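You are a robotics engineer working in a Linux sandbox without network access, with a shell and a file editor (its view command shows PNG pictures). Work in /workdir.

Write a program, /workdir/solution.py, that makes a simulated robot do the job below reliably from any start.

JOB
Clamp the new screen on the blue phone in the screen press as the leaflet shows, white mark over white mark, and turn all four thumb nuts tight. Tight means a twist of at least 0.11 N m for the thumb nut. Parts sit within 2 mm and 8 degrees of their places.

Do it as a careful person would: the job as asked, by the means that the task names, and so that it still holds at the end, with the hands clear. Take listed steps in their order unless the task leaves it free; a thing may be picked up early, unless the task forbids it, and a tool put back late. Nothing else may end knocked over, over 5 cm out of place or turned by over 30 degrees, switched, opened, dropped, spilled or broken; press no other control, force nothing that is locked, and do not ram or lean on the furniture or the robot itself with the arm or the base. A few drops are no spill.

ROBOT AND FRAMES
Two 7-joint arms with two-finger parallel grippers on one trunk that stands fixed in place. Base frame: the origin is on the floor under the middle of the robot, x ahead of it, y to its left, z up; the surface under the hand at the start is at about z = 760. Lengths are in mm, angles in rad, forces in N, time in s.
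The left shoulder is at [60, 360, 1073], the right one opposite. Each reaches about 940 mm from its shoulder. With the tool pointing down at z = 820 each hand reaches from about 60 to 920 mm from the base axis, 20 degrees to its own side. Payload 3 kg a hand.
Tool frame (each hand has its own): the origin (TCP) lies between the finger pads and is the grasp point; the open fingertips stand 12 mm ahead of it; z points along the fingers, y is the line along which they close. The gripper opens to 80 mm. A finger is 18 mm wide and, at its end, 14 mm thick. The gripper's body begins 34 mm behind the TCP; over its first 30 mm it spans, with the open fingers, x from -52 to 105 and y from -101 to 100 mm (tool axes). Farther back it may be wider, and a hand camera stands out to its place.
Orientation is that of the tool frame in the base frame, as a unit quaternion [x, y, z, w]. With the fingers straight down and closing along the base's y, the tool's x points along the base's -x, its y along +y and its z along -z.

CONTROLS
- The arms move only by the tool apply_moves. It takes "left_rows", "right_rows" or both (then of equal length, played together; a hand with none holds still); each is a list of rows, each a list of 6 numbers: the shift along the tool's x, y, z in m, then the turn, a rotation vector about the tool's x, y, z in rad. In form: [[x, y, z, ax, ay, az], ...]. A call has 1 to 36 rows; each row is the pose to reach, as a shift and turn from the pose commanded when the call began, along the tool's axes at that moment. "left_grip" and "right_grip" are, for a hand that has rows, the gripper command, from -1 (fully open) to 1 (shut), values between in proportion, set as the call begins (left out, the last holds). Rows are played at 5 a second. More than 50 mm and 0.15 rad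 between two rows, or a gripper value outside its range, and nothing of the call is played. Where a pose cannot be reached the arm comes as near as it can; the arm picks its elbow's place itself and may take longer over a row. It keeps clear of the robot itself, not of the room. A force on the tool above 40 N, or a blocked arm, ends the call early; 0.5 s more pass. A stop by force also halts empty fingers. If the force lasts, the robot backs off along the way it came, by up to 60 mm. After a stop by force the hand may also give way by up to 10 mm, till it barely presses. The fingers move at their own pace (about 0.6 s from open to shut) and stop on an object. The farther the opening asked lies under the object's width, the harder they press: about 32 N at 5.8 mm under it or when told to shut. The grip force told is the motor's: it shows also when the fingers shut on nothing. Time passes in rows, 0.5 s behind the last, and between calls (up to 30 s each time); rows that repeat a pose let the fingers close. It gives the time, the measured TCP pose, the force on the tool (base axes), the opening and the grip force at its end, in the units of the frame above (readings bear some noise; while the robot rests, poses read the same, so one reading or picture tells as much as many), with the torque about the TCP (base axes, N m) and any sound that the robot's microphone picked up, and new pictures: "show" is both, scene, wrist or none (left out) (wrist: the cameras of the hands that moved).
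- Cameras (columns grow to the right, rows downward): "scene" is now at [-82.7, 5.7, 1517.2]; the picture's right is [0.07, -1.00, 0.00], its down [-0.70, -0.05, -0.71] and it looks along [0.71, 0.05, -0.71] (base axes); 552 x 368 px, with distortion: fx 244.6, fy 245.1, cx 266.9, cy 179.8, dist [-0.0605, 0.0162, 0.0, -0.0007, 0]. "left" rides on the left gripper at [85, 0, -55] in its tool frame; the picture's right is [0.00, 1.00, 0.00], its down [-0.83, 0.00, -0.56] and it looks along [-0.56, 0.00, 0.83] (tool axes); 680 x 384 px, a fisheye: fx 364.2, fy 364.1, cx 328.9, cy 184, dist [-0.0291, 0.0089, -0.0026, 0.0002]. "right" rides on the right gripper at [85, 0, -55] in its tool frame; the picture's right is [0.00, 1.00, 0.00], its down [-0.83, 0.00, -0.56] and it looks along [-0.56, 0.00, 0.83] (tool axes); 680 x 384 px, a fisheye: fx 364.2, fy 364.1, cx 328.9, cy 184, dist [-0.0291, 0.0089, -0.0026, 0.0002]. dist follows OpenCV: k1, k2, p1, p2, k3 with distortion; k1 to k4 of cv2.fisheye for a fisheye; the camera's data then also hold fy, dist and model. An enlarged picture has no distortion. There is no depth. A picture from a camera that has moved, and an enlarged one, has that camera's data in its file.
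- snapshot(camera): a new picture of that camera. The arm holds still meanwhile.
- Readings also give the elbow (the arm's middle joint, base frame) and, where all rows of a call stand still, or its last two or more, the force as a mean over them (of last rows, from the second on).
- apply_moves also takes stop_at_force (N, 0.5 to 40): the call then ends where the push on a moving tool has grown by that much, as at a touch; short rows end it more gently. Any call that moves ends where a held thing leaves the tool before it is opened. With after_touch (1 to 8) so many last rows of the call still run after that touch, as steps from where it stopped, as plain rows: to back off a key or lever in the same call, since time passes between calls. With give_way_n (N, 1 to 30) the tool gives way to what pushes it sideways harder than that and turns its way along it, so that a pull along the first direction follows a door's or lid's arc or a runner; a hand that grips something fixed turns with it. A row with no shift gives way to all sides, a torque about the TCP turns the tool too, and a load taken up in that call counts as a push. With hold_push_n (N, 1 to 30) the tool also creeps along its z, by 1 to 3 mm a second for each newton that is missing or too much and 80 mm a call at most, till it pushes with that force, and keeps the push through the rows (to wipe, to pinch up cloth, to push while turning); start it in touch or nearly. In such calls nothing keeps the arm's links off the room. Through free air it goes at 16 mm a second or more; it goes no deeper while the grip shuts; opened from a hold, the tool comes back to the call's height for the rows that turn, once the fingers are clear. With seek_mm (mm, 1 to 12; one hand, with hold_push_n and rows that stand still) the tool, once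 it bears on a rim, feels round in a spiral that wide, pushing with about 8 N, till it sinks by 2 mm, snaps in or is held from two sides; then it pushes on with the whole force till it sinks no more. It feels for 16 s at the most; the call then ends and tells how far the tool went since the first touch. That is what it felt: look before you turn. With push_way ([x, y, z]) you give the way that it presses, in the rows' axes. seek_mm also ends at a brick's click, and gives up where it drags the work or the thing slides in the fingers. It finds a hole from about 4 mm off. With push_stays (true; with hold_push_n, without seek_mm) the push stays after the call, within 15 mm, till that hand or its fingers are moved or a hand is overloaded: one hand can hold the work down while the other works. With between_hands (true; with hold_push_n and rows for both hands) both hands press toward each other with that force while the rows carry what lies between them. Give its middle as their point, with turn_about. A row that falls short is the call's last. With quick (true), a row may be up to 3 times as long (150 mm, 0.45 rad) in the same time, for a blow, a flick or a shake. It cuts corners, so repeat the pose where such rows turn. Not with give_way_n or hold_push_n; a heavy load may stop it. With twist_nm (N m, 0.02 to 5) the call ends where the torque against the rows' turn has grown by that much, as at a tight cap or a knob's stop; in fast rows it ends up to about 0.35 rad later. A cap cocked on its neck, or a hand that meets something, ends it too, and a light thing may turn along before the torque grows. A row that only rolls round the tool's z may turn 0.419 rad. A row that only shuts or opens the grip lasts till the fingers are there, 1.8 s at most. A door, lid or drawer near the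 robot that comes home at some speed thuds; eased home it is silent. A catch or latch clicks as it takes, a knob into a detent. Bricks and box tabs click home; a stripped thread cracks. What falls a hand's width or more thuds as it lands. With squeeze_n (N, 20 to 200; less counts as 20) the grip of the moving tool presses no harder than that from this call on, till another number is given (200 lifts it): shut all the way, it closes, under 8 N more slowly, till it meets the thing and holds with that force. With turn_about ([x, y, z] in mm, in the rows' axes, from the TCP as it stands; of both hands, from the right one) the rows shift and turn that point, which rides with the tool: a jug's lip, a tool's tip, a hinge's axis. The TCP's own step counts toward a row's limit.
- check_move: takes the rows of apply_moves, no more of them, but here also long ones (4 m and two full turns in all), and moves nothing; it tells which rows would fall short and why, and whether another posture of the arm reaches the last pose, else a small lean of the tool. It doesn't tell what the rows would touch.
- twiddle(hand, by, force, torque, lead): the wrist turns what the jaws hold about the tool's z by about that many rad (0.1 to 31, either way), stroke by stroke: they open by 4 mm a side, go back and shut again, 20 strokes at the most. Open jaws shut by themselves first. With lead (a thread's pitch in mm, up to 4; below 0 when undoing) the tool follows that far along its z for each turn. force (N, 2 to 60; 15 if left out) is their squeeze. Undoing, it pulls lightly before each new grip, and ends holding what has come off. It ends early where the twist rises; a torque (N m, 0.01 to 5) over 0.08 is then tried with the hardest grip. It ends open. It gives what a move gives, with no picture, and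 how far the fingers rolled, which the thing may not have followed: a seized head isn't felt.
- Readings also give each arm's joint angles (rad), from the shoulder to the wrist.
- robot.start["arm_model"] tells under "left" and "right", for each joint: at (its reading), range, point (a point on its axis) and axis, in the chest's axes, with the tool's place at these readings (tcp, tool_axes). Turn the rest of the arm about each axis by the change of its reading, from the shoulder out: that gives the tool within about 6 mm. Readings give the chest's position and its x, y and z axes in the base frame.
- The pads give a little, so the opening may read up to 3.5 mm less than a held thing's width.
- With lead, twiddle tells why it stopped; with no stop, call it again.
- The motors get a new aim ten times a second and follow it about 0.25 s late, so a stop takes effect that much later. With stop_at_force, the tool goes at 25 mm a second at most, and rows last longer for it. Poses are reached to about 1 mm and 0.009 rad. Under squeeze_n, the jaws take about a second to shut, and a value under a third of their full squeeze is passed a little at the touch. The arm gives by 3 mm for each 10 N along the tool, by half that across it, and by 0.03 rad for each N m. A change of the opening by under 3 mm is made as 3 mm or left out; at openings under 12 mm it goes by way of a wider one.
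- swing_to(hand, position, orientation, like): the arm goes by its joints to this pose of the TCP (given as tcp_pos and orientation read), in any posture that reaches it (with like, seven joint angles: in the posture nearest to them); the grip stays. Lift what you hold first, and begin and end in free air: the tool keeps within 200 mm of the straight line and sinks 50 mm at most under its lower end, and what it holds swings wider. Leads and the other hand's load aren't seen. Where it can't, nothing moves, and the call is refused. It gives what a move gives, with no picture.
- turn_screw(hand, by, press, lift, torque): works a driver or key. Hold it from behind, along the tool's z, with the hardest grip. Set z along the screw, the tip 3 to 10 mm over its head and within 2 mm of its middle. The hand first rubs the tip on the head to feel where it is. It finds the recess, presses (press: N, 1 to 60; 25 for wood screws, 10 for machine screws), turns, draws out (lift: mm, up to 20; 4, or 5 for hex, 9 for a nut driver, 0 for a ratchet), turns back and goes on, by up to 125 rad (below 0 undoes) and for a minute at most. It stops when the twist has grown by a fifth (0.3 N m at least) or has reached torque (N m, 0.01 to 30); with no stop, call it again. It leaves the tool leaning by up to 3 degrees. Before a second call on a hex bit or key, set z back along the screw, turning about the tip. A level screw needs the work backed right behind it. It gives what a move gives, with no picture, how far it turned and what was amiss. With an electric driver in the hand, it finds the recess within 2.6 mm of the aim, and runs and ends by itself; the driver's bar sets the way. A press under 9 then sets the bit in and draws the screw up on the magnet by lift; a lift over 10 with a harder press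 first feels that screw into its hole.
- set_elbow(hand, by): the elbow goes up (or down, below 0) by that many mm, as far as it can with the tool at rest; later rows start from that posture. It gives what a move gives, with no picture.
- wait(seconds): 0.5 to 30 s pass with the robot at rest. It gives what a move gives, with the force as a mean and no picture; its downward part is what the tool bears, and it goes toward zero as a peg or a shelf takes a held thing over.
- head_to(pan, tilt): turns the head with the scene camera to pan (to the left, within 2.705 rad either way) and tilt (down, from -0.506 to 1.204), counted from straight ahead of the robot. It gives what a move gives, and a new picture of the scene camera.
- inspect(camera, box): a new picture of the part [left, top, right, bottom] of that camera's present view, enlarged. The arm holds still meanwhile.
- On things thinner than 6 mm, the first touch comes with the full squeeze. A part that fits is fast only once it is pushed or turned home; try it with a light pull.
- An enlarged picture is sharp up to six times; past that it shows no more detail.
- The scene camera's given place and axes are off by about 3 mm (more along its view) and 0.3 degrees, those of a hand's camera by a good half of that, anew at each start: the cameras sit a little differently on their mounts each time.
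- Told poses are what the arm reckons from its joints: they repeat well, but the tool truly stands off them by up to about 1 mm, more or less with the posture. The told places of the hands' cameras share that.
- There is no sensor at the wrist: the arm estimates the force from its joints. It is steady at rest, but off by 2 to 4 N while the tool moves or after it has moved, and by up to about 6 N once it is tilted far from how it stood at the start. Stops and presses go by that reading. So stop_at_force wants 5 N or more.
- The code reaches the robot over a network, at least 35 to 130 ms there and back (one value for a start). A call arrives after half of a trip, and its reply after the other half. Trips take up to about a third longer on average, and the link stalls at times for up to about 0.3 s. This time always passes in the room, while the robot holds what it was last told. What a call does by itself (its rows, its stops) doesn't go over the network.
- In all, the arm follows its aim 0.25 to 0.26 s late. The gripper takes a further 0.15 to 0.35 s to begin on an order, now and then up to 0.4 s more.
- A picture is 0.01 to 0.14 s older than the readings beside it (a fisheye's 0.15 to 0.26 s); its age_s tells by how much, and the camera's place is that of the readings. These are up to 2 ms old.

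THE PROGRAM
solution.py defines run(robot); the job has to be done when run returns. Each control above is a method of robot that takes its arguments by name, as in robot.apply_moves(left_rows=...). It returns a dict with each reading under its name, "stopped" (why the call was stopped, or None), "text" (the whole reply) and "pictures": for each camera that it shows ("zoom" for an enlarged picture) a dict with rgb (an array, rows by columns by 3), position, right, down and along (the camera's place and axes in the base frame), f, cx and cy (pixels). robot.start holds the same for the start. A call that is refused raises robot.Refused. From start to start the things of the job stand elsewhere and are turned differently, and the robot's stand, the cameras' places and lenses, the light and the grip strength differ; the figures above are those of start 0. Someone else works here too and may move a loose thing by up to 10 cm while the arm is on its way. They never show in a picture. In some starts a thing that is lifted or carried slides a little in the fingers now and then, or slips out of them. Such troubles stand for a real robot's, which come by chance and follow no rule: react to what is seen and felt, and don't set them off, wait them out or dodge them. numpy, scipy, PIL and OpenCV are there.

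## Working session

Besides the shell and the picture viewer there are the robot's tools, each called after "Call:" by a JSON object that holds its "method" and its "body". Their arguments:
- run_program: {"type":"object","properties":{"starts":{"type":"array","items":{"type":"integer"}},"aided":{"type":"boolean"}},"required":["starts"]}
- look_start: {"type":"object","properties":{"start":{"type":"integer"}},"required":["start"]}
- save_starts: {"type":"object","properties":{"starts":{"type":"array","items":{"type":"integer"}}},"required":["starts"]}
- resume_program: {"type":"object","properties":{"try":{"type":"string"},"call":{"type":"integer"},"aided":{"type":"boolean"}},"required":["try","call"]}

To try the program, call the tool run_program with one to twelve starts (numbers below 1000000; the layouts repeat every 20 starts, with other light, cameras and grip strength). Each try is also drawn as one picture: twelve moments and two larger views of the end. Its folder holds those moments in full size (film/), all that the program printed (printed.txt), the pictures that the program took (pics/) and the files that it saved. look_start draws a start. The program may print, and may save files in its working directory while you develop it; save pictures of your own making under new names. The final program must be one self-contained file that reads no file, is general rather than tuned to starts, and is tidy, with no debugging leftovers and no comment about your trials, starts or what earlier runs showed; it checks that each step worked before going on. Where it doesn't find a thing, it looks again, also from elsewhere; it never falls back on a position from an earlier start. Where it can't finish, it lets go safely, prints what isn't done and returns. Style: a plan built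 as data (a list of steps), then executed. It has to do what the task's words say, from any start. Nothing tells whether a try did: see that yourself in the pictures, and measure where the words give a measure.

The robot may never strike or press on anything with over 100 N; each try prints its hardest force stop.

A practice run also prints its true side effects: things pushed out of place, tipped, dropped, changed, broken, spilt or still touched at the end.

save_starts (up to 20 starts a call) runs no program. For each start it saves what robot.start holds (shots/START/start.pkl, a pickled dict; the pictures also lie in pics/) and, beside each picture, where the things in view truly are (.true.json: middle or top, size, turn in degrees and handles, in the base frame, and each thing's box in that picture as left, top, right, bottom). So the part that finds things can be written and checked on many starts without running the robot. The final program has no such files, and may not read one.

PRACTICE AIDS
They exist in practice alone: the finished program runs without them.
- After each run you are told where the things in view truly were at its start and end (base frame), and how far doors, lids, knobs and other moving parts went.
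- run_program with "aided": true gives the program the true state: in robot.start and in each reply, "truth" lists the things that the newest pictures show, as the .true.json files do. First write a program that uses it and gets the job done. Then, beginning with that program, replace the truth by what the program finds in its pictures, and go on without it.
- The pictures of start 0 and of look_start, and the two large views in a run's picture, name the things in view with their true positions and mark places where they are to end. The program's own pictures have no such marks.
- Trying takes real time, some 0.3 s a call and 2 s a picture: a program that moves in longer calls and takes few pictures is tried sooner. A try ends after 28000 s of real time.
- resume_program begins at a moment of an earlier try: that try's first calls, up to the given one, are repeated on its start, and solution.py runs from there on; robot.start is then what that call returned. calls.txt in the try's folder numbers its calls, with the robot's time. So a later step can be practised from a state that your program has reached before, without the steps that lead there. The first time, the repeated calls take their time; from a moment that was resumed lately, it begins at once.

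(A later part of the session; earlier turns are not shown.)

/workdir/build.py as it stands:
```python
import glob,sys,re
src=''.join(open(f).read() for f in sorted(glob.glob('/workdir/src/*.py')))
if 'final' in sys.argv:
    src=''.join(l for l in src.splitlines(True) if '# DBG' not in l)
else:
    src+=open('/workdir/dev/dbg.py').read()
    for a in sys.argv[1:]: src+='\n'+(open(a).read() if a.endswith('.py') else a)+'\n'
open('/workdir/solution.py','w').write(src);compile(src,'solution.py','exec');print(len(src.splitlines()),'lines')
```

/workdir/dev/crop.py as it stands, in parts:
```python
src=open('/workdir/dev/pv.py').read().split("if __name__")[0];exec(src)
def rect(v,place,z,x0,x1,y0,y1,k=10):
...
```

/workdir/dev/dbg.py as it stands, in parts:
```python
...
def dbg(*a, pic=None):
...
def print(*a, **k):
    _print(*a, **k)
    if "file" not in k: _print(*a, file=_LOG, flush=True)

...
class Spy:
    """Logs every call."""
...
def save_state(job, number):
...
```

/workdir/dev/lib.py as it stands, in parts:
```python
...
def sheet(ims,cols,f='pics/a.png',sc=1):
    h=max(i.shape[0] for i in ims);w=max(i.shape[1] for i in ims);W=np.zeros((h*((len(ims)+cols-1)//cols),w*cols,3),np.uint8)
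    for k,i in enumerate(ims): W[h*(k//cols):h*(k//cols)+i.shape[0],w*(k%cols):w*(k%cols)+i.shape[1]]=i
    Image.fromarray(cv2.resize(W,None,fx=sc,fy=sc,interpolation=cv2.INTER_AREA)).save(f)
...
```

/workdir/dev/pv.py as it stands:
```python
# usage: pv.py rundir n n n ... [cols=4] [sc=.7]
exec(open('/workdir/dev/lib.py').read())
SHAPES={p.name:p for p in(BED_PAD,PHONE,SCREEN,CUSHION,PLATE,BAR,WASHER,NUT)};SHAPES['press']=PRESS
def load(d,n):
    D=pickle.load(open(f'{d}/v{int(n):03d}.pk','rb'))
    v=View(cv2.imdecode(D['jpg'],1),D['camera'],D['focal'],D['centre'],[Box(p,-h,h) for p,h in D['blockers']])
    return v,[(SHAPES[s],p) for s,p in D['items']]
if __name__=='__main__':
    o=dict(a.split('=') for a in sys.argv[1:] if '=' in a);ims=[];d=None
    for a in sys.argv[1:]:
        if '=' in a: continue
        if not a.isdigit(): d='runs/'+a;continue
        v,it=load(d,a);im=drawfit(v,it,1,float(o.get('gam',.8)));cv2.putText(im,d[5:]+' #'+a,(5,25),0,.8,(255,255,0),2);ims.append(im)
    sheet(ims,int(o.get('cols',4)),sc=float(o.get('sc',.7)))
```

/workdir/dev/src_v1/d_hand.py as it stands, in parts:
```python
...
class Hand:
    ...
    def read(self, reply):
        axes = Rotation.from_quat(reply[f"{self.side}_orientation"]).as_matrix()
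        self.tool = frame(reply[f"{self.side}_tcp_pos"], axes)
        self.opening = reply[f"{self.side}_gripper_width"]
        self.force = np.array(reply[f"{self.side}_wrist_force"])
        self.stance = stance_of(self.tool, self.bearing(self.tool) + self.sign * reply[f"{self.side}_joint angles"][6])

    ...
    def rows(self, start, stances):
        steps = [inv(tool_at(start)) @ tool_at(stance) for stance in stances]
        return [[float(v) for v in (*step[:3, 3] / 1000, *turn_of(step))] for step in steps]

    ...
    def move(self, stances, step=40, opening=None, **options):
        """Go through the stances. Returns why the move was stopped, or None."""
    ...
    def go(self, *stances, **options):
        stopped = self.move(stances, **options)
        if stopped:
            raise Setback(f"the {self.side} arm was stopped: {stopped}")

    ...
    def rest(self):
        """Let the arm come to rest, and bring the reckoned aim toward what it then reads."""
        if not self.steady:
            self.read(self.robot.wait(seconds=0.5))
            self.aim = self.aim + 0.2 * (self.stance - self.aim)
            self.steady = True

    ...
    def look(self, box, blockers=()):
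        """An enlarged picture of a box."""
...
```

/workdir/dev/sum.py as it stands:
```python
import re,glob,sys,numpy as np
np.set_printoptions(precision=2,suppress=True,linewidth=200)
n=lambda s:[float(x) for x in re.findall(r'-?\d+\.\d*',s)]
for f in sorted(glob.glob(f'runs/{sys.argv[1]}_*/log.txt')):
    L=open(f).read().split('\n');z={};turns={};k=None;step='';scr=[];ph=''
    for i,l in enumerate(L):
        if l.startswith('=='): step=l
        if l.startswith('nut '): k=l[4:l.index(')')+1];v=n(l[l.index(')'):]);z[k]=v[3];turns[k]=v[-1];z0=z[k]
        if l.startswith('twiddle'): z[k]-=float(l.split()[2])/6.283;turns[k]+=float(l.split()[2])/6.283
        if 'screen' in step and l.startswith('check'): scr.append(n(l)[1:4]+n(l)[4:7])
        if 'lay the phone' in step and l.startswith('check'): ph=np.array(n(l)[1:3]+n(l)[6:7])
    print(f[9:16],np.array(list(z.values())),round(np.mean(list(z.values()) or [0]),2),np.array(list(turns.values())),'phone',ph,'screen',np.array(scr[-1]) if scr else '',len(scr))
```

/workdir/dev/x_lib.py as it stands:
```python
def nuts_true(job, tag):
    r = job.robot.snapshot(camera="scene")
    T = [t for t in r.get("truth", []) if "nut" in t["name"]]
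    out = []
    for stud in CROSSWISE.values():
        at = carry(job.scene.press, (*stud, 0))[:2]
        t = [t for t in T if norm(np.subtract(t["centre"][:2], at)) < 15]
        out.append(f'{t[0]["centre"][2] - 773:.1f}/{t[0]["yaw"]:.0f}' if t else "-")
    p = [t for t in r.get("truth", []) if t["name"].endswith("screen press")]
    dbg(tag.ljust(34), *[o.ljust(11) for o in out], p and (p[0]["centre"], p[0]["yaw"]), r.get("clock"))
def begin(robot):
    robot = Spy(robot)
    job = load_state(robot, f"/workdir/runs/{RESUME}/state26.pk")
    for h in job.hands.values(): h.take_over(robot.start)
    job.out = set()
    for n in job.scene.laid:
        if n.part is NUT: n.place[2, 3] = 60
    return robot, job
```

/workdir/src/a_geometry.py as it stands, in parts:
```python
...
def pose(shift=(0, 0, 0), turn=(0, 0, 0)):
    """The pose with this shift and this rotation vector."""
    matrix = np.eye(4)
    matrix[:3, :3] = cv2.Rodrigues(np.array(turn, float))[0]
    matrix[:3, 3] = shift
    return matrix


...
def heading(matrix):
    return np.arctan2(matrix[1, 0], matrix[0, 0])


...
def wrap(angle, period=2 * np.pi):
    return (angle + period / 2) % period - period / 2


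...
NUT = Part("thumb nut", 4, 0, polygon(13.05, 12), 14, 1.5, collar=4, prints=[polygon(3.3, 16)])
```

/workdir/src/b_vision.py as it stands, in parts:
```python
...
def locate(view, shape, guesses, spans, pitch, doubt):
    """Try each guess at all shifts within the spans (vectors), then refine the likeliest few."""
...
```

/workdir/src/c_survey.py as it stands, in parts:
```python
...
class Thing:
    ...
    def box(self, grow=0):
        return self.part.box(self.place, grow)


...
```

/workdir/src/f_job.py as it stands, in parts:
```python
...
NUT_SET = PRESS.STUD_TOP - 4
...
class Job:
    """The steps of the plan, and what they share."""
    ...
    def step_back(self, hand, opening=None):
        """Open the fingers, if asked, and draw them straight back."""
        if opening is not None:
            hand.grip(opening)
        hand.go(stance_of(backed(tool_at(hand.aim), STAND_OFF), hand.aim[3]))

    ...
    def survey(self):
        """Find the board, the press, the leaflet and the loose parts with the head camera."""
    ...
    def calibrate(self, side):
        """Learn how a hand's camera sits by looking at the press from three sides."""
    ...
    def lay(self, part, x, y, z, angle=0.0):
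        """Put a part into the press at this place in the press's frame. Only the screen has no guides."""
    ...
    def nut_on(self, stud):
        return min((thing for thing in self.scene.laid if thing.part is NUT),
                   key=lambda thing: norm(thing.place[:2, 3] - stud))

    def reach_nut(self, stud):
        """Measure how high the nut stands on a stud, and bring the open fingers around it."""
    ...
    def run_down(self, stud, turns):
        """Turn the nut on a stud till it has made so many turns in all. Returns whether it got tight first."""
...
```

```bash
cd /workdir; d=$(ls -d runs/* | tail -1); echo $d; grep -v "  press" $d/log.txt | sed 's/(\[66.*//'
```

```text
runs/030_start39
start                              60.0/-14    60.0/127    59.0/-45    61.0/-16    [] None 
nut (43, 40) 0.99 [42.97 39.89 60.32] [ 0.1  0.2 15.9] 4.5 #2
+0.02 0.16 0.15 F0.9 0.6 w24.4     60.0/-59    60.0/134    59.0/-43    61.0/-16    
+0.05 0.30 0.25 F4.0 0.1 w24.4     60.0/-103   60.0/134    59.0/-42    61.0/-16    
nut (-43, -40) 0.97 [-43.17 -40.02  59.59] [-0.1 -0.2  2.1] 4.5 #4
-0.06 -0.01 -0.03 F0.4 0.0 w25.1   60.0/-101   60.0/90     59.0/-40    61.0/-15    
+0.06 -0.02 -0.05 F0.7 0.0 w25.1   60.0/-114   60.0/48     59.0/-34    61.0/-11    
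nut (43, -40) 0.98 [ 43.02 -39.87  59.42] [-0.3 -0.4 -3.9] 4.5 #6
+0.00 -0.03 0.01 F0.3 -0.1 w23.5   60.0/-114   60.0/61     59.0/-67    61.0/-3     
-0.02 0.01 -0.03 F0.3 0.4 w23.5    60.0/-114   60.0/84     59.0/-67    61.0/-1     
nut (-43, 40) 0.98 [-43.28  40.07  60.85] [-0.1 -0.4 -1.1] 4.5 #8
-0.07 0.03 0.00 F3.7 0.3 w25.1     60.0/-113   60.0/90     59.0/-63    61.0/-45    
-0.11 -0.01 -0.02 F3.6 0.0 w25.1   60.0/-112   60.0/93     59.0/-60    61.0/-90    
nut (43, 40) 0.99 [42.97 39.86 60.05] [0.1 0.2 8.8] 4.5 #10
+0.05 0.46 0.29 F2.9 0.5 w24.2     60.0/-149   60.0/93     59.0/-60    61.0/-89    
+0.07 0.38 0.27 F6.4 0.7 w24.2     60.0/-149   60.0/94     59.0/-60    61.0/-89    
nut (-43, -40) 0.99 [-43.22 -40.07  59.51] [-0.  -0.3 31.7] 4.5 #12
+0.01 0.01 -0.06 F1.0 0.5 w24.8    60.0/-149   60.0/49     59.0/-60    61.0/-88    
+0.00 0.18 0.16 F0.8 0.8 w25.1     60.0/-149   60.0/43     59.0/-60    61.0/-87    
nut (43, -40) 0.99 [ 43.02 -39.87  59.44] [-0.4 -0.4 -0.1] 4.5 #14
-0.01 -0.03 -0.03 F0.8 0.1 w23.5   60.0/-148   60.0/46     59.0/-69    61.0/-87    
+0.01 0.01 -0.03 F0.1 0.2 w23.5    60.0/-148   60.0/47     59.0/-68    61.0/-86    
nut (-43, 40) 0.98 [-43.25  40.05  60.59] [-0.1 -0.4  3.6] 4.5 #16
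+0.04 0.05 0.02 F3.9 1.3 w23.5     60.0/-146   60.0/49     59.0/-67    61.0/-114   
-0.10 0.05 0.05 F3.3 0.5 w23.5     60.0/-142   60.0/52     59.0/-64    60.0/-158   
nut (43, 40) 0.99 [42.94 39.87 60.06] [0.  0.2 7.5] 4.5 #18
+0.18 0.41 0.37 F0.9 2.0 w24.2     60.0/-149   60.0/53     59.0/-64    60.0/-156   
+0.19 0.36 0.30 F0.4 0.0 w24.2     60.0/-149   60.0/54     59.0/-64    60.0/-156   
nut (-43, -40) 0.99 [-43.19 -40.08  59.41] [ 0.1 -0.3 -5.5] 4.5 #20
+0.01 0.31 0.32 F3.3 0.7 w25.1     60.0/-149   60.0/44     59.0/-64    60.0/-156   
-0.03 0.13 0.12 F0.6 -0.1 w25.1    60.0/-149   60.0/44     59.0/-64    60.0/-156   
nut (43, -40) 0.99 [ 43.02 -39.86  59.43] [-0.3 -0.4 -3.4] 4.5 #22
+0.00 -0.02 0.00 F0.2 0.3 w23.5    60.0/-149   60.0/45     59.0/-68    60.0/-156   
-0.03 0.01 0.00 F0.6 0.0 w23.5     60.0/-149   60.0/46     59.0/-68    60.0/-155   
nut (-43, 40) 0.99 [-43.26  40.07  60.4 ] [-0.1 -0.3 24.4] 4.5 #24
+0.11 0.15 0.12 F0.8 0.1 w23.5     60.0/-149   60.0/46     59.0/-68    60.0/160    
+0.07 0.15 0.15 F2.1 -0.1 w23.5    60.0/-149   60.0/47     59.0/-68    60.0/115    
nut (43, 40) 0.97 [42.92 39.82 60.07] [0.1 0.1 1.3] 4.5 #26
+0.22 0.42 0.40 F2.1 0.1 w24.2     60.0/-150   60.0/47     59.0/-68    60.0/115    
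+0.00 0.50 0.43 F4.4 0.1 w24.2     60.0/-150   60.0/47     59.0/-68    60.0/115    
nut (-43, -40) 0.99 [-43.23 -40.09  59.48] [  0.1  -0.4 -11.3] 4.5 #28
-0.01 0.33 0.32 F0.3 0.3 w25.1     60.0/-150   60.0/43     59.0/-68    60.0/115    
+0.06 0.20 0.20 F1.0 0.1 w25.1     60.0/-150   60.0/43     59.0/-68    60.0/115    
nut (43, -40) 0.99 [ 43.02 -39.85  59.37] [-0.4 -0.3 20.9] 4.5 #30
-0.08 0.00 0.04 F1.0 0.3 w23.5     60.0/-150   60.0/43     59.0/-70    60.0/115    
+0.01 -0.01 -0.01 F0.8 0.5 w23.5   60.0/-150   60.0/43     59.0/-69    60.0/115    
nut (-43, 40) 0.99 [-43.22  40.11  60.1 ] [-0.1 -0.2 24.7] 4.5 #32
+0.08 0.15 0.09 F1.5 0.5 w23.5     60.0/-150   60.0/43     59.0/-69    60.0/69     
+0.24 0.24 0.13 F1.2 1.5 w23.5     60.0/-150   60.0/43     59.0/-69    60.0/24     
```

```bash
cd /workdir && cat > dev/x_bare.py <<'EOF'
def stroke(job, hand, angle):
    robot, side = job.robot, hand.side
    def mom():
        r = robot.wait(seconds=0.5); hand.read(r)
        return r[f"{side}_moment"][2]
    base = hand.aim.copy()
    m0 = mom()
    hand.move([hand.aim] * 3, opening=0, squeeze_n=200)
    m1 = mom()
    hand.go(base - (0, 0, 0, angle, 0, 0))
    m2 = mom(); f = hand.force.copy(); w = hand.opening; m2b = mom()
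    hand.move([hand.aim] * 3, opening=36)
    m3 = mom()
    tag = f"{np.degrees(angle):.0f}: {m1 - m0:+.2f} {m2 - m3:.2f} {m2b - m3:.2f} F{norm((f - hand.force)[:2]):.1f} {(f - hand.force)[2]:.1f} w{w}"
    return tag

def run(robot):
    robot = Spy(robot)
    job = Job(robot)
    job.survey(); job.calibrate("right"); job.calibrate("left")
    stud = (-43, -40)
    job.lay(NUT, *stud, NUT_SET)
    nuts_true(job, "set")
    for turns in (3, 6, 7.5, 9, 11):
        tight = job.run_down(stud, turns)
        nuts_true(job, f"{turns} {job.nut_on(stud).turns:.2f}")
        if tight: break
    dbg("==", save_state(job, 26))
    hand = job.reach_nut(stud)
    for a in (5, 5, 10, 10, -4, -4, -8, -15, 20, 20, 20, -10, -10):
        nuts_true(job, stroke(job, hand, np.radians(a)))
    job.step_back(hand)
    job.step_back(job.reach_nut(stud))
EOF
python3 build.py dev/x_lib.py dev/x_bare.py
```

```text
1613 lines
```

Call:
{"method": "run_program", "body": {"starts": [42], "aided": true}}

```text
start 42: the program ran to its end; ended at 407 s after 219 calls; force stops 0; side effects: none; picture: runs/031_start42/film.png
truly, at the start (base frame, mm): bed pad middle [591.0, 185.0, 775.0], turned -90.0 degrees; screenless phone middle [505.0, 185.0, 771.0], turned -90.0 degrees; new screen middle [419.0, 185.0, 775.0], turned -90.0 degrees; cushion pad middle [591.0, -205.0, 775.0], turned -90.0 degrees; press plate middle [505.0, -205.0, 770.0], turned -90.0 degrees; clamp bar middle [525.0, 292.0, 771.0], turned -90.0 degrees; clamp bar middle [584.0, -331.0, 771.0], turned 57.0 degrees; thick washer middle [363.0, -53.0, 766.0], turned 112.0 degrees; thick washer middle [366.0, 15.0, 767.0], turned -110.0 degrees; thick washer middle [440.0, 302.0, 769.0],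 turned 166.0 degrees; thick washer middle [441.0, -128.0, 769.0], turned 171.0 degrees; thumb nut middle [410.0, -86.0, 773.0], turned 1.0 degrees; thumb nut middle [462.0, -41.0, 773.0], turned 113.0 degrees; thumb nut middle [378.0, -173.0, 773.0], turned 147.0 degrees; thumb nut middle [500.0, -305.0, 773.0], turned 2.0 degrees; leaflet middle [745.0, 30.0, 893.0], turned -90.0 degrees
truly, at the end (base frame, mm): bed pad middle [591.0, 185.0, 775.0], turned -90.0 degrees; screenless phone middle [505.0, 185.0, 771.0], turned -90.0 degrees; new screen middle [419.0, 185.0, 775.0], turned -90.0 degrees; cushion pad middle [591.0, -205.0, 775.0], turned -90.0 degrees; press plate middle [505.0, -205.0, 770.0], turned -90.0 degrees; clamp bar middle [525.0, 292.0, 771.0], turned -90.0 degrees; clamp bar middle [584.0, -331.0, 771.0], turned 57.0 degrees; thick washer middle [362.0, -53.0, 766.0], turned 111.0 degrees; thick washer middle [365.0, 15.0, 767.0], turned -110.0 degrees; thick washer middle [440.0, 302.0, 769.0], turned 165.0 degrees; thick washer middle [441.0, -128.0, 769.0], turned 171.0 degrees; thumb nut middle [523.0, -50.0, 833.0], turned 20.0 degrees; thumb nut middle [462.0, -41.0, 773.0], turned 113.0 degrees; thumb nut middle [378.0, -173.0, 773.0], turned 147.0 degrees; thumb nut middle [500.0, -305.0, 773.0], turned 2.0 degrees; screen press middle [567.0, -10.0, 801.0], turned -90.0 degrees
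truly, parts that move: picture frame strut turns from -88 (shut) to 0 (open) degrees: 0 at the start, 0 to 0 on the way, 0 at the end
```

```bash
cd /workdir; d=$(ls -d runs/* | tail -1); echo $d; grep -v "  press" $d/log.txt | sed 's/(\[[56].*//' | tail -32 | cut -c1-150
```

```text
runs/031_start42
gripped 25.4 [-1.7 -0.3  1.3] 
  load 0.99 [ 0.1  -0.    0.11] [-0.1  0.1 -0.1] | 1.0 [ 0.09 -0.    0.11] [-0.1  0.1 -0.1] #3
  hover [-0.01 -0.01  0.06] [ 1.47  2.02 -1.99] 
  down 0.7 [-0.69  0.03  0.28] [-0.8 -0.3  1.3] 
check 0.99 [-0.61  0.3  -0.08] [ 0.2  0.2 -0. ] 0.14 #5
       TRUE nut [524.0, -50.0, 839.0] 0.0 0 [832.0, 846.0] 
set                                -           66.0/0      -           -           
nut (-43, -40) 1.0 [-43.11 -40.1   65.65] [ 0.2 -0.4  0.2] 0.0 #7
twiddle 18.8 18.85 7 None [523.5  -48.   851.2   -3.95   0.01  -0.01] 154.7 
3 3.00                             -           63.0/1      -           -           
nut (-43, -40) 1.0 [-43.12 -40.09  62.74] [ 0.1 -0.4  1.3] 3.0 #9
twiddle 18.8 18.85 7 None [523.3  -48.8  848.3   -3.95  -0.    -0.  ] 234.8 
6 6.00                             -           60.0/12     -           -           
nut (-43, -40) 1.0 [-43.12 -40.08  59.73] [ 0.1 -0.4 12. ] 6.0 #11
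twiddle 9.4 0.209 2 the twist at the wrist rose to the torque asked for [523.8  -49.7  844.8   -1.18   0.    -0.  ] 261.8 
7.5 6.03                           -           60.0/0      -           -           
== call 86 clock 262.7 
nut (-43, -40) 1.0 [-43.09 -40.1   59.67] [ 0.2 -0.4  0.7] 6.03 #13
5: -0.01 0.23 0.20 F0.5 0.0 w24.8  -           60.0/0      -           -           
5: -0.01 0.10 0.08 F0.1 0.1 w24.4  -           60.0/0      -           -           
10: -0.01 -0.02 -0.04 F0.2 0.1 w23.4 -           60.0/0      -           -           
10: -0.07 0.57 0.62 F0.8 -0.2 w24.0 -           60.0/0      -           -           
-4: +0.01 0.12 0.13 F1.1 0.0 w23.6 -           60.0/0      -           -           
-4: +0.10 -0.12 -0.07 F0.1 0.1 w23.4 -           60.0/1      -           -           
-8: +0.03 -0.04 -0.04 F0.2 -0.1 w23.2 -           60.0/9      -           -           
-15: +0.01 -0.02 -0.01 F0.2 0.0 w23.2 -           60.0/24     -           -           
20: +0.01 0.04 0.03 F0.2 0.1 w23.2 -           60.0/4      -           -           
20: +0.01 0.34 0.35 F0.6 -0.7 w24.8 -           60.0/0      -           -           
20: +0.01 -0.12 -0.11 F2.3 0.7 w23.6 -           60.0/0      -           -           
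-10: -0.04 -0.05 -0.06 F0.3 0.4 w24.0 -           60.0/10     -           -           
-10: -0.01 -0.01 -0.02 F0.3 0.2 w24.0 -           60.0/20     -           -           
nut (-43, -40) 1.0 [-43.1  -40.09  59.74] [ 0.1 -0.4 20.6] 6.03 #15
```

```bash
cd /workdir && for s in 39 42; do echo $s; sed -n '/== 14 /,/== 18 /p' runs/026_start$s/log.txt | grep -E "TRUE|^check|down" | cut -c1-260; done; cat > dev/nuts2.py <<'EOF'
import re,glob,sys
n=lambda s:[float(x) for x in re.findall(r'-?\d+\.\d*',s)]
for f in sorted(glob.glob(f'runs/{sys.argv[1]}*/log.txt')):
    L=open(f).read().split('\n');rows={};k=None
    for l in L:
        if l.startswith('nut '): k=l[4:l.index(')')+1];v=n(l[l.index(')'):]);rows.setdefault(k,[]).append((v[3],v[6],v[7]))
    print(f[5:16],*[f'| {r[0][0]:.2f}@{r[0][1]%30:4.1f} -> {r[0][0]-r[-1][0]:.2f}@{r[-1][1]%30:4.1f} ({r[-1][2]:.2f})' for k,r in rows.items()])
EOF
python3 dev/nuts2.py 026
```

```text
39
  down 3.0 [-0.12 -0.3   2.99] [-1.3  0.8  0.8] 
  down 0.2 [ 0.17 -0.02 -0.08] [-0.9 -0.3  0.4] 
check 0.99 [-0.21 -0.25  0.13] [0.  0.1 1. ] 0.16 #70
       TRUE nut [710.0, 80.0, 839.0] -149.0 0 [832.0, 846.0] 
  down 0.4 [-0.15 -0.09  0.32] [ 0.2  1.6 -0.1] 
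check 1.0 [-0.66 -0.35 -0.41] [-0.1  0.  -0.2] 0.43 #75
       TRUE nut [710.0, 80.0, 839.0] -149.0 0 [832.0, 846.0]; nut [624.0, 0.0, 839.0] 60.0 0 [832.0, 846.0] 
  down 0.3 [-0.15  0.26  0.17] [ 0.1 -1.   0.7] 
check 1.0 [0.1  0.08 0.37] [-0.  -0.4 -0.6] 0.47 #80
       TRUE nut [710.0, 80.0, 839.0] -149.0 0 [832.0, 846.0]; nut [710.0, 0.0, 839.0] 59.0 0 [832.0, 846.0]; nut [624.0, 0.0, 839.0] 60.0 0 [832.0, 846.0] 
  down 0.0 [-0.21  0.08  1.22] [-1.2 -1.1  2.8] 
check 0.98 [-0.04  0.05  0.73] [-0.1 -0.5 -6.8] 0.84 #85
       TRUE nut [710.0, 80.0, 839.0] -149.0 0 [832.0, 846.0]; nut [624.0, 80.0, 839.0] -7.0 0 [832.0, 846.0]; nut [710.0, 0.0, 839.0] 59.0 0 [832.0, 846.0]; nut [624.0, 0.0, 839.0] 60.0 0 [832.0, 846.0] 
== 18 run the far left nut down to 3 turns call 433 clock 563.9 
42
  down 1.2 [0.33 0.09 1.15] [-0.4  1.1  2.2] 
check 0.99 [ 0.19 -0.08  0.5 ] [ 0.1 -0.1 -7.1] 0.54 #64
       TRUE nut [610.0, 30.0, 839.0] -7.0 0 [832.0, 846.0] 
  down 0.6 [-0.51 -0.15  0.35] [-0.4 -0.3  1.2] 
check 1.0 [-0.06 -0.19  0.37] [-0.1 -0.1  0.2] 0.4 #69
       TRUE nut [610.0, 30.0, 839.0] -7.0 0 [832.0, 846.0]; nut [524.0, -50.0, 839.0] 120.0 0 [832.0, 846.0] 
  down 0.0 [-0.19  0.37  0.14] [-0.3 -0.1 -1.7] 
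check 1.0 [-0.33  0.08 -0.37] [-0.1 -0.1  2.4] 0.39 #74
       TRUE nut [610.0, 30.0, 839.0] -7.0 0 [832.0, 846.0]; nut [524.0, -50.0, 839.0] 120.0 0 [832.0, 846.0]; nut [610.0, -50.0, 839.0] 152.0 0 [832.0, 846.0] 
  down 0.8 [-0.31 -0.09  0.73] [ 2.4 -2.9  0.4] 
check 1.0 [-0.23 -0.05 -0.38] [-0.1 -0.1 -0.1] 0.41 #79
       TRUE nut [610.0, 30.0, 839.0] -7.0 0 [832.0, 846.0]; nut [524.0, -50.0, 839.0] 120.0 0 [832.0, 846.0]; nut [610.0, -50.0, 839.0] 152.0 0 [832.0, 846.0]; nut [524.0, 30.0, 839.0] 0.0 0 [832.0, 846.0] 
== 18 run the far left nut down to 3 turns call 404 clock 519.6 
026_start32 | 66.16@28.4 -> 5.91@ 7.5 (5.99) | 65.68@22.2 -> 5.19@ 2.0 (5.38) | 65.73@ 8.3 -> 5.87@11.7 (6.21) | 65.89@ 7.8 -> 5.32@19.5 (5.52)
026_start39 | 65.90@ 0.6 -> 5.66@15.3 (5.80) | 65.40@29.7 -> 5.79@24.8 (7.86) | 65.74@29.5 -> 6.18@ 0.0 (7.25) | 65.78@22.8 -> 4.97@22.2 (6.34)
026_start40 | 65.95@28.9 -> 5.89@15.4 (6.01) | 65.66@29.1 -> 6.04@ 1.7 (6.06) | 65.69@ 1.3 -> 5.84@ 0.8 (5.90) | 65.83@21.8 -> 6.41@29.6 (6.35)
026_start41 | 66.20@27.3 -> 6.03@29.8 (5.94) | 65.69@22.7 -> 6.01@ 3.2 (5.93) | 65.93@22.2 -> 5.93@29.8 (5.95) | 65.71@ 3.0 -> 6.49@28.1 (6.39)
026_start42 | 65.87@21.8 -> 5.99@ 2.4 (5.93) | 65.77@29.6 -> 6.02@13.9 (5.96) | 65.67@ 2.9 -> 6.54@14.0 (6.50) | 65.98@28.8 -> 6.01@ 6.0 (6.07)
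026_start43 | 65.94@ 0.6 -> 4.71@24.0 (4.95) | 65.57@ 2.6 -> 5.87@24.5 (5.91) | 65.71@21.5 -> 5.91@16.5 (5.81) | 65.91@ 5.9 -> 4.93@ 9.4 (5.04)
026_start44 | 66.19@22.1 -> 5.96@22.1 (5.91) | 65.58@ 8.9 -> 5.96@20.0 (5.96) | 65.72@ 9.2 -> 6.41@22.7 (6.50) | 65.92@ 8.2 -> 5.93@18.2 (5.83)
026_start45 | 66.24@ 7.9 -> 5.86@11.7 (5.96) | 65.42@ 8.3 -> 4.69@25.8 (5.25) | 66.00@ 0.1 -> 5.91@ 5.8 (6.20) | 65.76@ 7.0 -> 5.27@10.2 (5.13)
026_start46 | 65.98@21.8 -> 5.35@ 5.5 (5.47) | 65.55@ 7.0 -> 5.59@ 1.6 (5.63) | 65.58@29.6 -> 5.96@29.6 (6.06) | 65.96@ 0.8 -> 4.99@26.6 (5.05)
026_start47 | 65.90@ 8.7 -> 4.91@ 4.3 (5.22) | 65.37@23.1 -> 5.90@ 9.6 (5.96) | 65.99@19.1 -> 5.80@24.3 (5.98) | 65.39@ 6.6 -> 5.41@ 5.3 (5.82)
026_start48 | 66.30@21.9 -> 4.92@ 0.9 (4.87) | 65.32@ 0.1 -> 5.79@17.9 (5.89) | 66.04@22.3 -> 6.00@27.7 (6.06) | 65.69@29.1 -> 4.97@22.7 (4.92)
026_start49 | 65.65@22.5 -> 5.43@12.1 (5.52) | 65.64@22.6 -> 5.25@10.5 (5.35) | 66.24@ 8.6 -> 6.66@ 9.5 (6.09) | 65.80@ 4.6 -> 5.01@17.6 (5.09)
```

```bash
cd /workdir && cat > dev/x_lock.py <<'EOF'
def nut_angle(job, hand, stud):
    nut = job.nut_on(stud)
    press = job.scene.press
    view = hand.look(NUT.box(press @ nut.place, 6))
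    guesses = [press @ pose((*stud, nut.place[2, 3]), k * np.pi / 18 * Z) for k in range(3)]
    fit = locate(view, NUT, guesses, [2 * X, 2 * Y, 2 * Z], 0.7, (1, 1, 1, 0.02, 0.02, 0.2))
    return fit

def run(robot):
    robot, job = begin(robot)
    stud = (-43, -40)
    hand = job.reach_nut(stud); side = hand.side
    def mom():
        r = robot.wait(seconds=0.5); hand.read(r)
        return r[f"{side}_moment"][2]
    def align_flats():
        fit = nut_angle(job, hand, stud)
        a = heading(fit.place)
        goal = hand.aim.copy(); goal[3] += wrap(a + np.pi / 12 - hand.stance[3], np.pi / 6)
        hand.go(goal); hand.rest()
        return f"nut {np.degrees(a) % 30:.1f} s{fit.support:.2f} fing {np.degrees(hand.stance[3]) % 30:.1f}"
    def stroke(deg):
        tag = align_flats()
        m0 = mom(); y0 = hand.stance[3]
        hand.move([hand.aim] * 4, opening=0, squeeze_n=200)
        m1 = mom()
        hand.go(hand.aim - (0, 0, 0, np.radians(deg), 0, 0))
        m2 = mom(); w = hand.opening; m2b = mom(); y1 = hand.stance[3]
        hand.move([hand.aim] * 3, opening=35)
        m3 = mom()
        nuts_true(job, f"{tag} | {deg:+} ({np.degrees(y0 - y1):+.1f}): shut {m1 - m0:+.2f} held {m2 - m3:.2f} {m2b - m3:.2f} w{w}")
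    for deg in (-1, -2, -3, 10, 3, -1, -2, -3, -4, 12, 6, 9, -2, -4, -6):
        stroke(deg)
    dbg(align_flats())
    job.step_back(hand)
EOF
python3 build.py dev/x_lib.py dev/x_lock.py "RESUME='031_start42'"
```

```text
1617 lines
```

Call:
{"method": "resume_program", "body": {"try": "031_start42", "call": 86, "aided": true}}

```text
start 42: the program ran to its end; ended at 470 s after 206 calls; force stops 0; side effects: none; picture: runs/032_start42/film.png
truly, at the start (base frame, mm): bed pad middle [591.0, 185.0, 775.0], turned -90.0 degrees; screenless phone middle [505.0, 185.0, 771.0], turned -90.0 degrees; new screen middle [419.0, 185.0, 775.0], turned -90.0 degrees; cushion pad middle [591.0, -205.0, 775.0], turned -90.0 degrees; press plate middle [505.0, -205.0, 770.0], turned -90.0 degrees; clamp bar middle [525.0, 292.0, 771.0], turned -90.0 degrees; clamp bar middle [584.0, -331.0, 771.0], turned 57.0 degrees; thick washer middle [363.0, -53.0, 766.0], turned 112.0 degrees; thick washer middle [366.0, 15.0, 767.0], turned -110.0 degrees; thick washer middle [440.0, 302.0, 769.0], turned 166.0 degrees; thick washer middle [441.0, -128.0, 769.0], turned 171.0 degrees; thumb nut middle [410.0, -86.0, 773.0], turned 1.0 degrees; thumb nut middle [462.0, -41.0, 773.0], turned 113.0 degrees; thumb nut middle [378.0, -173.0, 773.0], turned 147.0 degrees; thumb nut middle [500.0, -305.0, 773.0], turned 2.0 degrees; leaflet middle [745.0, 30.0, 893.0], turned -90.0 degrees
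truly, at the end (base frame, mm): bed pad middle [591.0, 185.0, 775.0], turned -90.0 degrees; screenless phone middle [505.0, 185.0, 771.0], turned -90.0 degrees; new screen middle [419.0, 185.0, 775.0], turned -90.0 degrees; cushion pad middle [591.0, -205.0, 775.0], turned -90.0 degrees; press plate middle [505.0, -205.0, 770.0], turned -90.0 degrees; clamp bar middle [525.0, 292.0, 771.0], turned -90.0 degrees; clamp bar middle [584.0, -331.0, 771.0], turned 57.0 degrees; thick washer middle [362.0, -53.0, 766.0], turned 111.0 degrees; thick washer middle [365.0, 15.0, 767.0], turned -110.0 degrees; thick washer middle [440.0, 302.0, 769.0], turned 165.0 degrees; thick washer middle [441.0, -128.0, 769.0], turned 171.0 degrees; thumb nut middle [523.0, -50.0, 833.0], turned 11.0 degrees; thumb nut middle [462.0, -41.0, 773.0], turned 113.0 degrees; thumb nut middle [378.0, -173.0, 773.0], turned 147.0 degrees; thumb nut middle [500.0, -305.0, 773.0], turned 2.0 degrees; screen press middle [567.0, -10.0, 801.0], turned -90.0 degrees
truly, parts that move: picture frame strut turns from -88 (shut) to 0 (open) degrees: 0 at the start, 0 to 0 on the way, 0 at the end
```

```bash
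cd /workdir; d=$(ls -d runs/* | tail -1); echo $d; grep -v "  press" $d/log.txt | sed 's/(\[[56].*//' | tail -32 | cut -c1-150
```

```text
runs/032_start42
nut (-43, -40) 1.0 [-43.11 -40.09  59.72] [ 0.1 -0.4  0.6] 6.03 #2
nut 0.3 s1.00 fing 15.0 | -1 (-0.6): shut -0.03 held -0.16 -0.15 w24.6 -           60.0/1      -           -           
nut 1.2 s1.00 fing 16.1 | -2 (-1.9): shut +0.03 held -0.18 -0.18 w24.8 -           60.0/3      -           -           
nut 3.1 s1.00 fing 17.9 | -3 (-2.9): shut -0.01 held -0.09 -0.08 w24.6 -           60.0/6      -           -           
nut 6.0 s1.00 fing 20.8 | +10 (+9.3): shut -0.02 held 0.24 0.19 w24.6 -           60.0/0      -           -           
nut 29.7 s1.00 fing 14.7 | +3 (+2.5): shut -0.02 held 0.22 0.19 w24.6 -           60.0/0      -           -           
nut 29.8 s1.00 fing 14.8 | -1 (-0.9): shut -0.01 held -0.10 -0.05 w24.6 -           60.0/0      -           -           
nut 0.5 s1.00 fing 15.8 | -2 (-1.6): shut +0.00 held -0.04 0.02 w24.6 -           60.0/2      -           -           
nut 1.8 s1.00 fing 17.0 | -3 (-2.6): shut -0.03 held -0.12 -0.12 w24.6 -           60.0/5      -           -           
nut 4.6 s1.00 fing 19.7 | -4 (-4.2): shut +0.00 held -0.09 -0.09 w24.6 -           60.0/9      -           -           
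nut 8.6 s1.00 fing 23.4 | +12 (+11.5): shut -0.01 held 0.25 0.21 w24.6 -           60.0/0      -           -           
nut 29.8 s1.00 fing 14.8 | +6 (+5.6): shut -0.03 held 0.23 0.20 w24.6 -           60.0/0      -           -           
nut 29.8 s1.00 fing 15.0 | +9 (+8.7): shut -0.01 held 0.12 0.13 w24.4 -           60.0/0      -           -           
nut 29.7 s1.00 fing 14.5 | -2 (-2.0): shut -0.02 held -0.12 -0.03 w24.6 -           60.0/1      -           -           
nut 1.4 s1.00 fing 16.4 | -4 (-3.7): shut +0.00 held -0.08 -0.04 w24.6 -           60.0/5      -           -           
nut 5.0 s1.00 fing 20.1 | -6 (-6.1): shut +0.00 held -0.05 -0.02 w24.6 -           60.0/11     -           -           
nut 10.7 s1.00 fing 25.7 
```

```bash
cd /workdir && python3 dev/sum.py 026; for s in 42 39 47; do sed -n '/== 4 /,/== 6 /p' runs/026_start$s/log.txt | grep -vE "^look|^grasp|^gripped" | cut -c1-220; done
```

```text
start32 [60.24 60.48 59.77 60.56] 60.27 [6.   5.39 6.3  5.53] phone [-0.28 -0.53 -0.  ] screen [ 0.56 -0.42  0.09 -0.8   0.    0.2 ] 1
start39 [60.24 59.48 59.4  60.8 ] 59.98 [5.8  7.99 7.41 6.35] phone [0.3 0.  0. ] screen [ 0.82  0.16  0.98 -0.8  -0.   -0.1 ] 2
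start40 [60.   59.56 59.84 59.41] 59.7 [6.07 6.12 5.91 6.36] phone [-0.05  0.   -0.  ] screen [ 0.76  0.08  1.33  0.1  -0.8  -0.1 ] 1
start41 [60.16 59.68 60.   59.21] 59.76 [5.95 5.93 5.95 6.4 ] phone [-0.4  -0.03  0.1 ] screen [ 0.06 -0.2   0.26 -1.5   0.1  -0.1 ] 1
start42 [59.85 59.61 59.01 59.96] 59.61 [5.96 6.1  6.62 6.08] phone [-0.21  0.36 -0.  ] screen [ 0.41  0.34  0.69  0.3  -0.3  -0.  ] 1
start43 [61.06 59.59 59.62 60.82] 60.27 [5.12 6.02 5.99 5.2 ] phone [ 0.26  0.15 -0.1 ] screen [ 0.62  0.56  1.09 -0.2   0.3  -0.2 ] 1
start44 [60.12 59.56 59.26 59.93] 59.72 [6.02 6.02 6.55 5.89] phone [-0.41 -0.17  0.  ] screen [ 1.02 -0.31  0.82 -0.3  -0.2   0.1 ] 1
start45 [60.38 60.72 60.01 60.48] 60.4 [5.96 5.26 6.28 5.14] phone [0.04 0.27 0.1 ] screen [-0.19  0.29  0.06  0.7   0.1  -0.  ] 1
start46 [60.62 59.95 59.56 60.94] 60.27 [5.48 5.64 6.12 5.08] phone [ 0.45 -0.2   0.1 ] screen [ 1.28  0.46  0.19  0.1  -0.8  -0.  ] 1
start47 [60.98 59.46 60.19 59.97] 60.15 [5.23 5.97 5.98 5.83] phone [-0.33  0.13 -0.1 ] screen [ 0.62 -0.11  1.44  1.2  -0.4  -0.2 ] 1
start48 [61.34 59.48 59.98 60.69] 60.37 [4.91 5.94 6.12 4.95] phone [-0.03 -0.31  0.1 ] screen [-0.78 -0.58  0.18 -0.9  -0.2  -0.3 ] 1
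start49 [60.05 60.33 59.55 60.78] 60.18 [5.69 5.41 6.12 5.1 ] phone [-0.3  -0.28  0.2 ] screen [ 0.46  1.27  0.16  0.7  -0.4   0.2 ] 1
== 4 lay the phone call 54 clock 79.2 
  load 0.94 [ 0.15 -0.41 -0.18] [-0.3 -0.  -0. ] | 0.94 [ 0.15 -0.41 -0.19] [-0.3 -0.  -0. ] #8
  press 0.95 [567.36  -8.89 765.77] h 0.0 t 0.1 #9
  hover [-0.35 -0.27 -0.11] [0.77 3.02 4.42] 
  down 0.0 [-0.23 -0.44  1.26] [-0.4  0.   3.1] 
  press 0.8 [567.52  -9.19 765.7 ] h -0.0 t 0.1 #10
check 0.96 [-0.21  0.36  0.68] [ 0.  -0.1 -0. ] 0.76 #11
       TRUE phone [567.0, -10.0, 792.0] -90.0 0 [787.0, 796.0] 
== 5 lay the screen, mark over mark call 79 clock 110.8 
  load 0.94 [-0.02 -0.47  0.11] [-0.2  0.1  0. ] | 0.95 [-0.02 -0.47  0.12] [-0.2  0.1  0. ] #14
  press 0.89 [567.51  -9.01 765.81] h 0.1 t 0.2 #15
  hover [-0.45  0.06 -0.37] [0.92 4.78 2.38] 
  down 0.0 [-0.22 -0.23 -0.04] [-1.3  0.4  0.6] 
  settled [-0.12 -0.13  0.16  0.  ] [-1.3  0.4  0.7] 
  press 0.86 [567.38  -9.4  765.94] h 0.0 t 0.0 #16
check 0.95 [0.41 0.34 0.69] [ 0.3 -0.3 -0. ] 1.17 #17
       TRUE phone [567.0, -10.0, 792.0] -90.0 0 [787.0, 796.0]; screen [566.0, -10.0, 797.0] -90.0 0 [796.0, 799.0]; press [567.0, -10.0, 801.0] -90.0 0 [766.0, 836.0] 
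== 6 lay the cushion pad call 105 clock 141.2 
== 4 lay the phone call 54 clock 84.0 
  load 0.92 [ 0.78 -0.11  0.41] [ 0.3  0.  -0. ] | 0.92 [ 0.79 -0.11  0.42] [ 0.3  0.  -0. ] #8
  press 0.96 [666.84  39.98 765.72] h -0.3 t 0.1 #9
  hover [-0.31 -1.06 -0.82] [ 0.68  2.55 -5.13] 
  down 0.0 [0.03 0.4  1.13] [-0.5  0.6  1.7] 
  press 0.78 [667.03  39.47 765.98] h -0.3 t 0.1 #10
check 0.96 [0.3 0.  1. ] [-0.   0.1  0. ] 1.17 #11
       TRUE phone [667.0, 40.0, 792.0] -90.0 0 [787.0, 796.0] 
== 5 lay the screen, mark over mark call 79 clock 116.6 
  load 0.92 [ 0.54 -0.2   0.43] [-1.3  0.   0.1] | 0.91 [ 0.57 -0.2   0.49] [-1.4 -0.   0.1] #14
  press 0.9 [667.11  40.07 765.71] h -0.3 t 0.1 #15
  hover [ 0.13 -0.02 -0.76] [-2.16  2.74 22.45] 
  down 0.0 [0.41 0.07 0.21] [-0.5  0.8  0.8] 
  settled [-0.09  0.17 -0.49  0.  ] [-0.2  1.  -0.8] 
  press 0.85 [666.99  39.48 765.7 ] h -0.3 t 0.1 #16
check 0.72 [ 1.51 -0.15  1.83] [ 0.1  0.  -0. ] 1.93 #17
       TRUE phone [667.0, 40.0, 792.0] -90.0 0 [787.0, 796.0]; screen [667.0, 41.0, 797.0] -90.0 1 [794.0, 800.0]; press [667.0, 40.0, 801.0] -90.0 0 [766.0, 836.0] 
check2 0.63 [0.82 0.16 0.98] [-0.8 -0.  -0.1] #18
== 6 lay the cushion pad call 120 clock 161.6 
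== 4 lay the phone call 96 clock 129.7 
  load 0.86 [ 0.58 -0.19  0.41] [ 0.8 -0.   0.2] | 0.86 [ 0.58 -0.19  0.43] [ 0.8 -0.   0.2] #14
  press 0.9 [566.4  140.16 765.9 ] h -0.4 t 0.1 #15
  hover [-0.84 -0.64 -0.58] [ -4.14   1.13 -13.57] 
  down 0.0 [ 0.37 -0.49  1.5 ] [ 1.7 -1.1  2.9] 
  press 0.81 [566.85 139.85 765.93] h -0.4 t 0.1 #16
check 0.94 [-0.33  0.13  1.32] [ 0.1  0.1 -0.1] 1.48 #17
       TRUE phone [567.0, 140.0, 792.0] -90.0 0 [787.0, 796.0] 
== 5 lay the screen, mark over mark call 121 clock 159.2 
  load 0.87 [-0.46 -0.46 -0.27] [-0.3  0.2 -0. ] | 0.87 [-0.48 -0.46 -0.31] [-0.3  0.2 -0. ] #20
  press 0.86 [567.06 140.02 765.93] h -0.3 t 0.1 #21
  hover [-0.24  0.37  0.24] [0.27 3.92 3.64] 
  down 0.0 [-0.04 -0.13  0.12] [-0.4  1.5  1.1] 
  settled [-0.04 -0.03  0.22  0.  ] [-0.4  1.5  1.2] 
  press 0.81 [567.   139.61 765.73] h -0.4 t 0.1 #22
check 0.82 [ 0.62 -0.11  1.44] [ 1.2 -0.4 -0.2] 2.42 #23
       TRUE phone [567.0, 140.0, 792.0] -90.0 0 [787.0, 796.0]; screen [567.0, 140.0, 797.0] -90.0 1 [794.0, 800.0]; press [567.0, 140.0, 801.0] -90.0 0 [766.0, 836.0] 
== 6 lay the cushion pad call 147 clock 189.1 
```

```bash
cd /workdir && cat dev/lib.py | head -40; cat > dev/raw.py <<'EOF'
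# usage: raw.py rundir n [x0 y0 x1 y1] ... -> pics/a.png without overlay
exec(open('/workdir/dev/pv.py').read().split("if __name__")[0])
o=dict(a.split('=') for a in sys.argv[1:] if '=' in a);ims=[];d=None
for a in sys.argv[1:]:
    if '=' in a: continue
    if not a.isdigit(): d='runs/'+a;continue
    v,it=load(d,a);im=np.ascontiguousarray((255*(v.rgb/255)**float(o.get('gam',.8))).astype(np.uint8));cv2.putText(im,d[5:]+' #'+a,(5,25),0,.8,(255,255,0),2);ims.append(im)
sheet(ims,int(o.get('cols',4)),sc=float(o.get('sc',.7)))
EOF
python3 dev/raw.py 026_start42 7 11 17 026_start47 23 cols=2 sc=1
```

```text
import pickle,glob,time,sys
from PIL import Image
exec(''.join(open(f).read() for f in sorted(glob.glob('/workdir/src/*.py'))))
np.set_printoptions(precision=2,suppress=True,linewidth=200)
def pview(p): return View(p['rgb'],frame(p['position'],np.c_[p['right'],p['down'],p['along']]),p['f'],(p['cx'],p['cy']))
def drawfit(v,items,sc=1,gam=1):
    im=cv2.resize((255*(v.rgb/255.)**gam).astype(np.uint8),None,fx=sc,fy=sc,interpolation=cv2.INTER_CUBIC)
    for shape,place in items:
        pts,at,n=v.outline(shape,place)
        if len(at)==0: continue
        o,s=v.probe(at,n,1.4);ok=(abs(o)<max(1.2,.25*v.scale(place)))&(s>.5)
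        for p,k in zip(at,ok): cv2.circle(im,(int(round(((p[0]+.5)*sc-.5)*16)),int(round(((p[1]+.5)*sc-.5)*16))),14,(0,255,0) if k else (255,0,255),-1,cv2.LINE_AA,4)
    return im
def sheet(ims,cols,f='pics/a.png',sc=1):
    h=max(i.shape[0] for i in ims);w=max(i.shape[1] for i in ims);W=np.zeros((h*((len(ims)+cols-1)//cols),w*cols,3),np.uint8)
    for k,i in enumerate(ims): W[h*(k//cols):h*(k//cols)+i.shape[0],w*(k%cols):w*(k%cols)+i.shape[1]]=i
    Image.fromarray(cv2.resize(W,None,fx=sc,fy=sc,interpolation=cv2.INTER_AREA)).save(f)
def show(T): return f'{T[:3,3]} h {np.degrees(heading(T)):.1f} tilt {np.degrees(slope(T)):.1f}'
```

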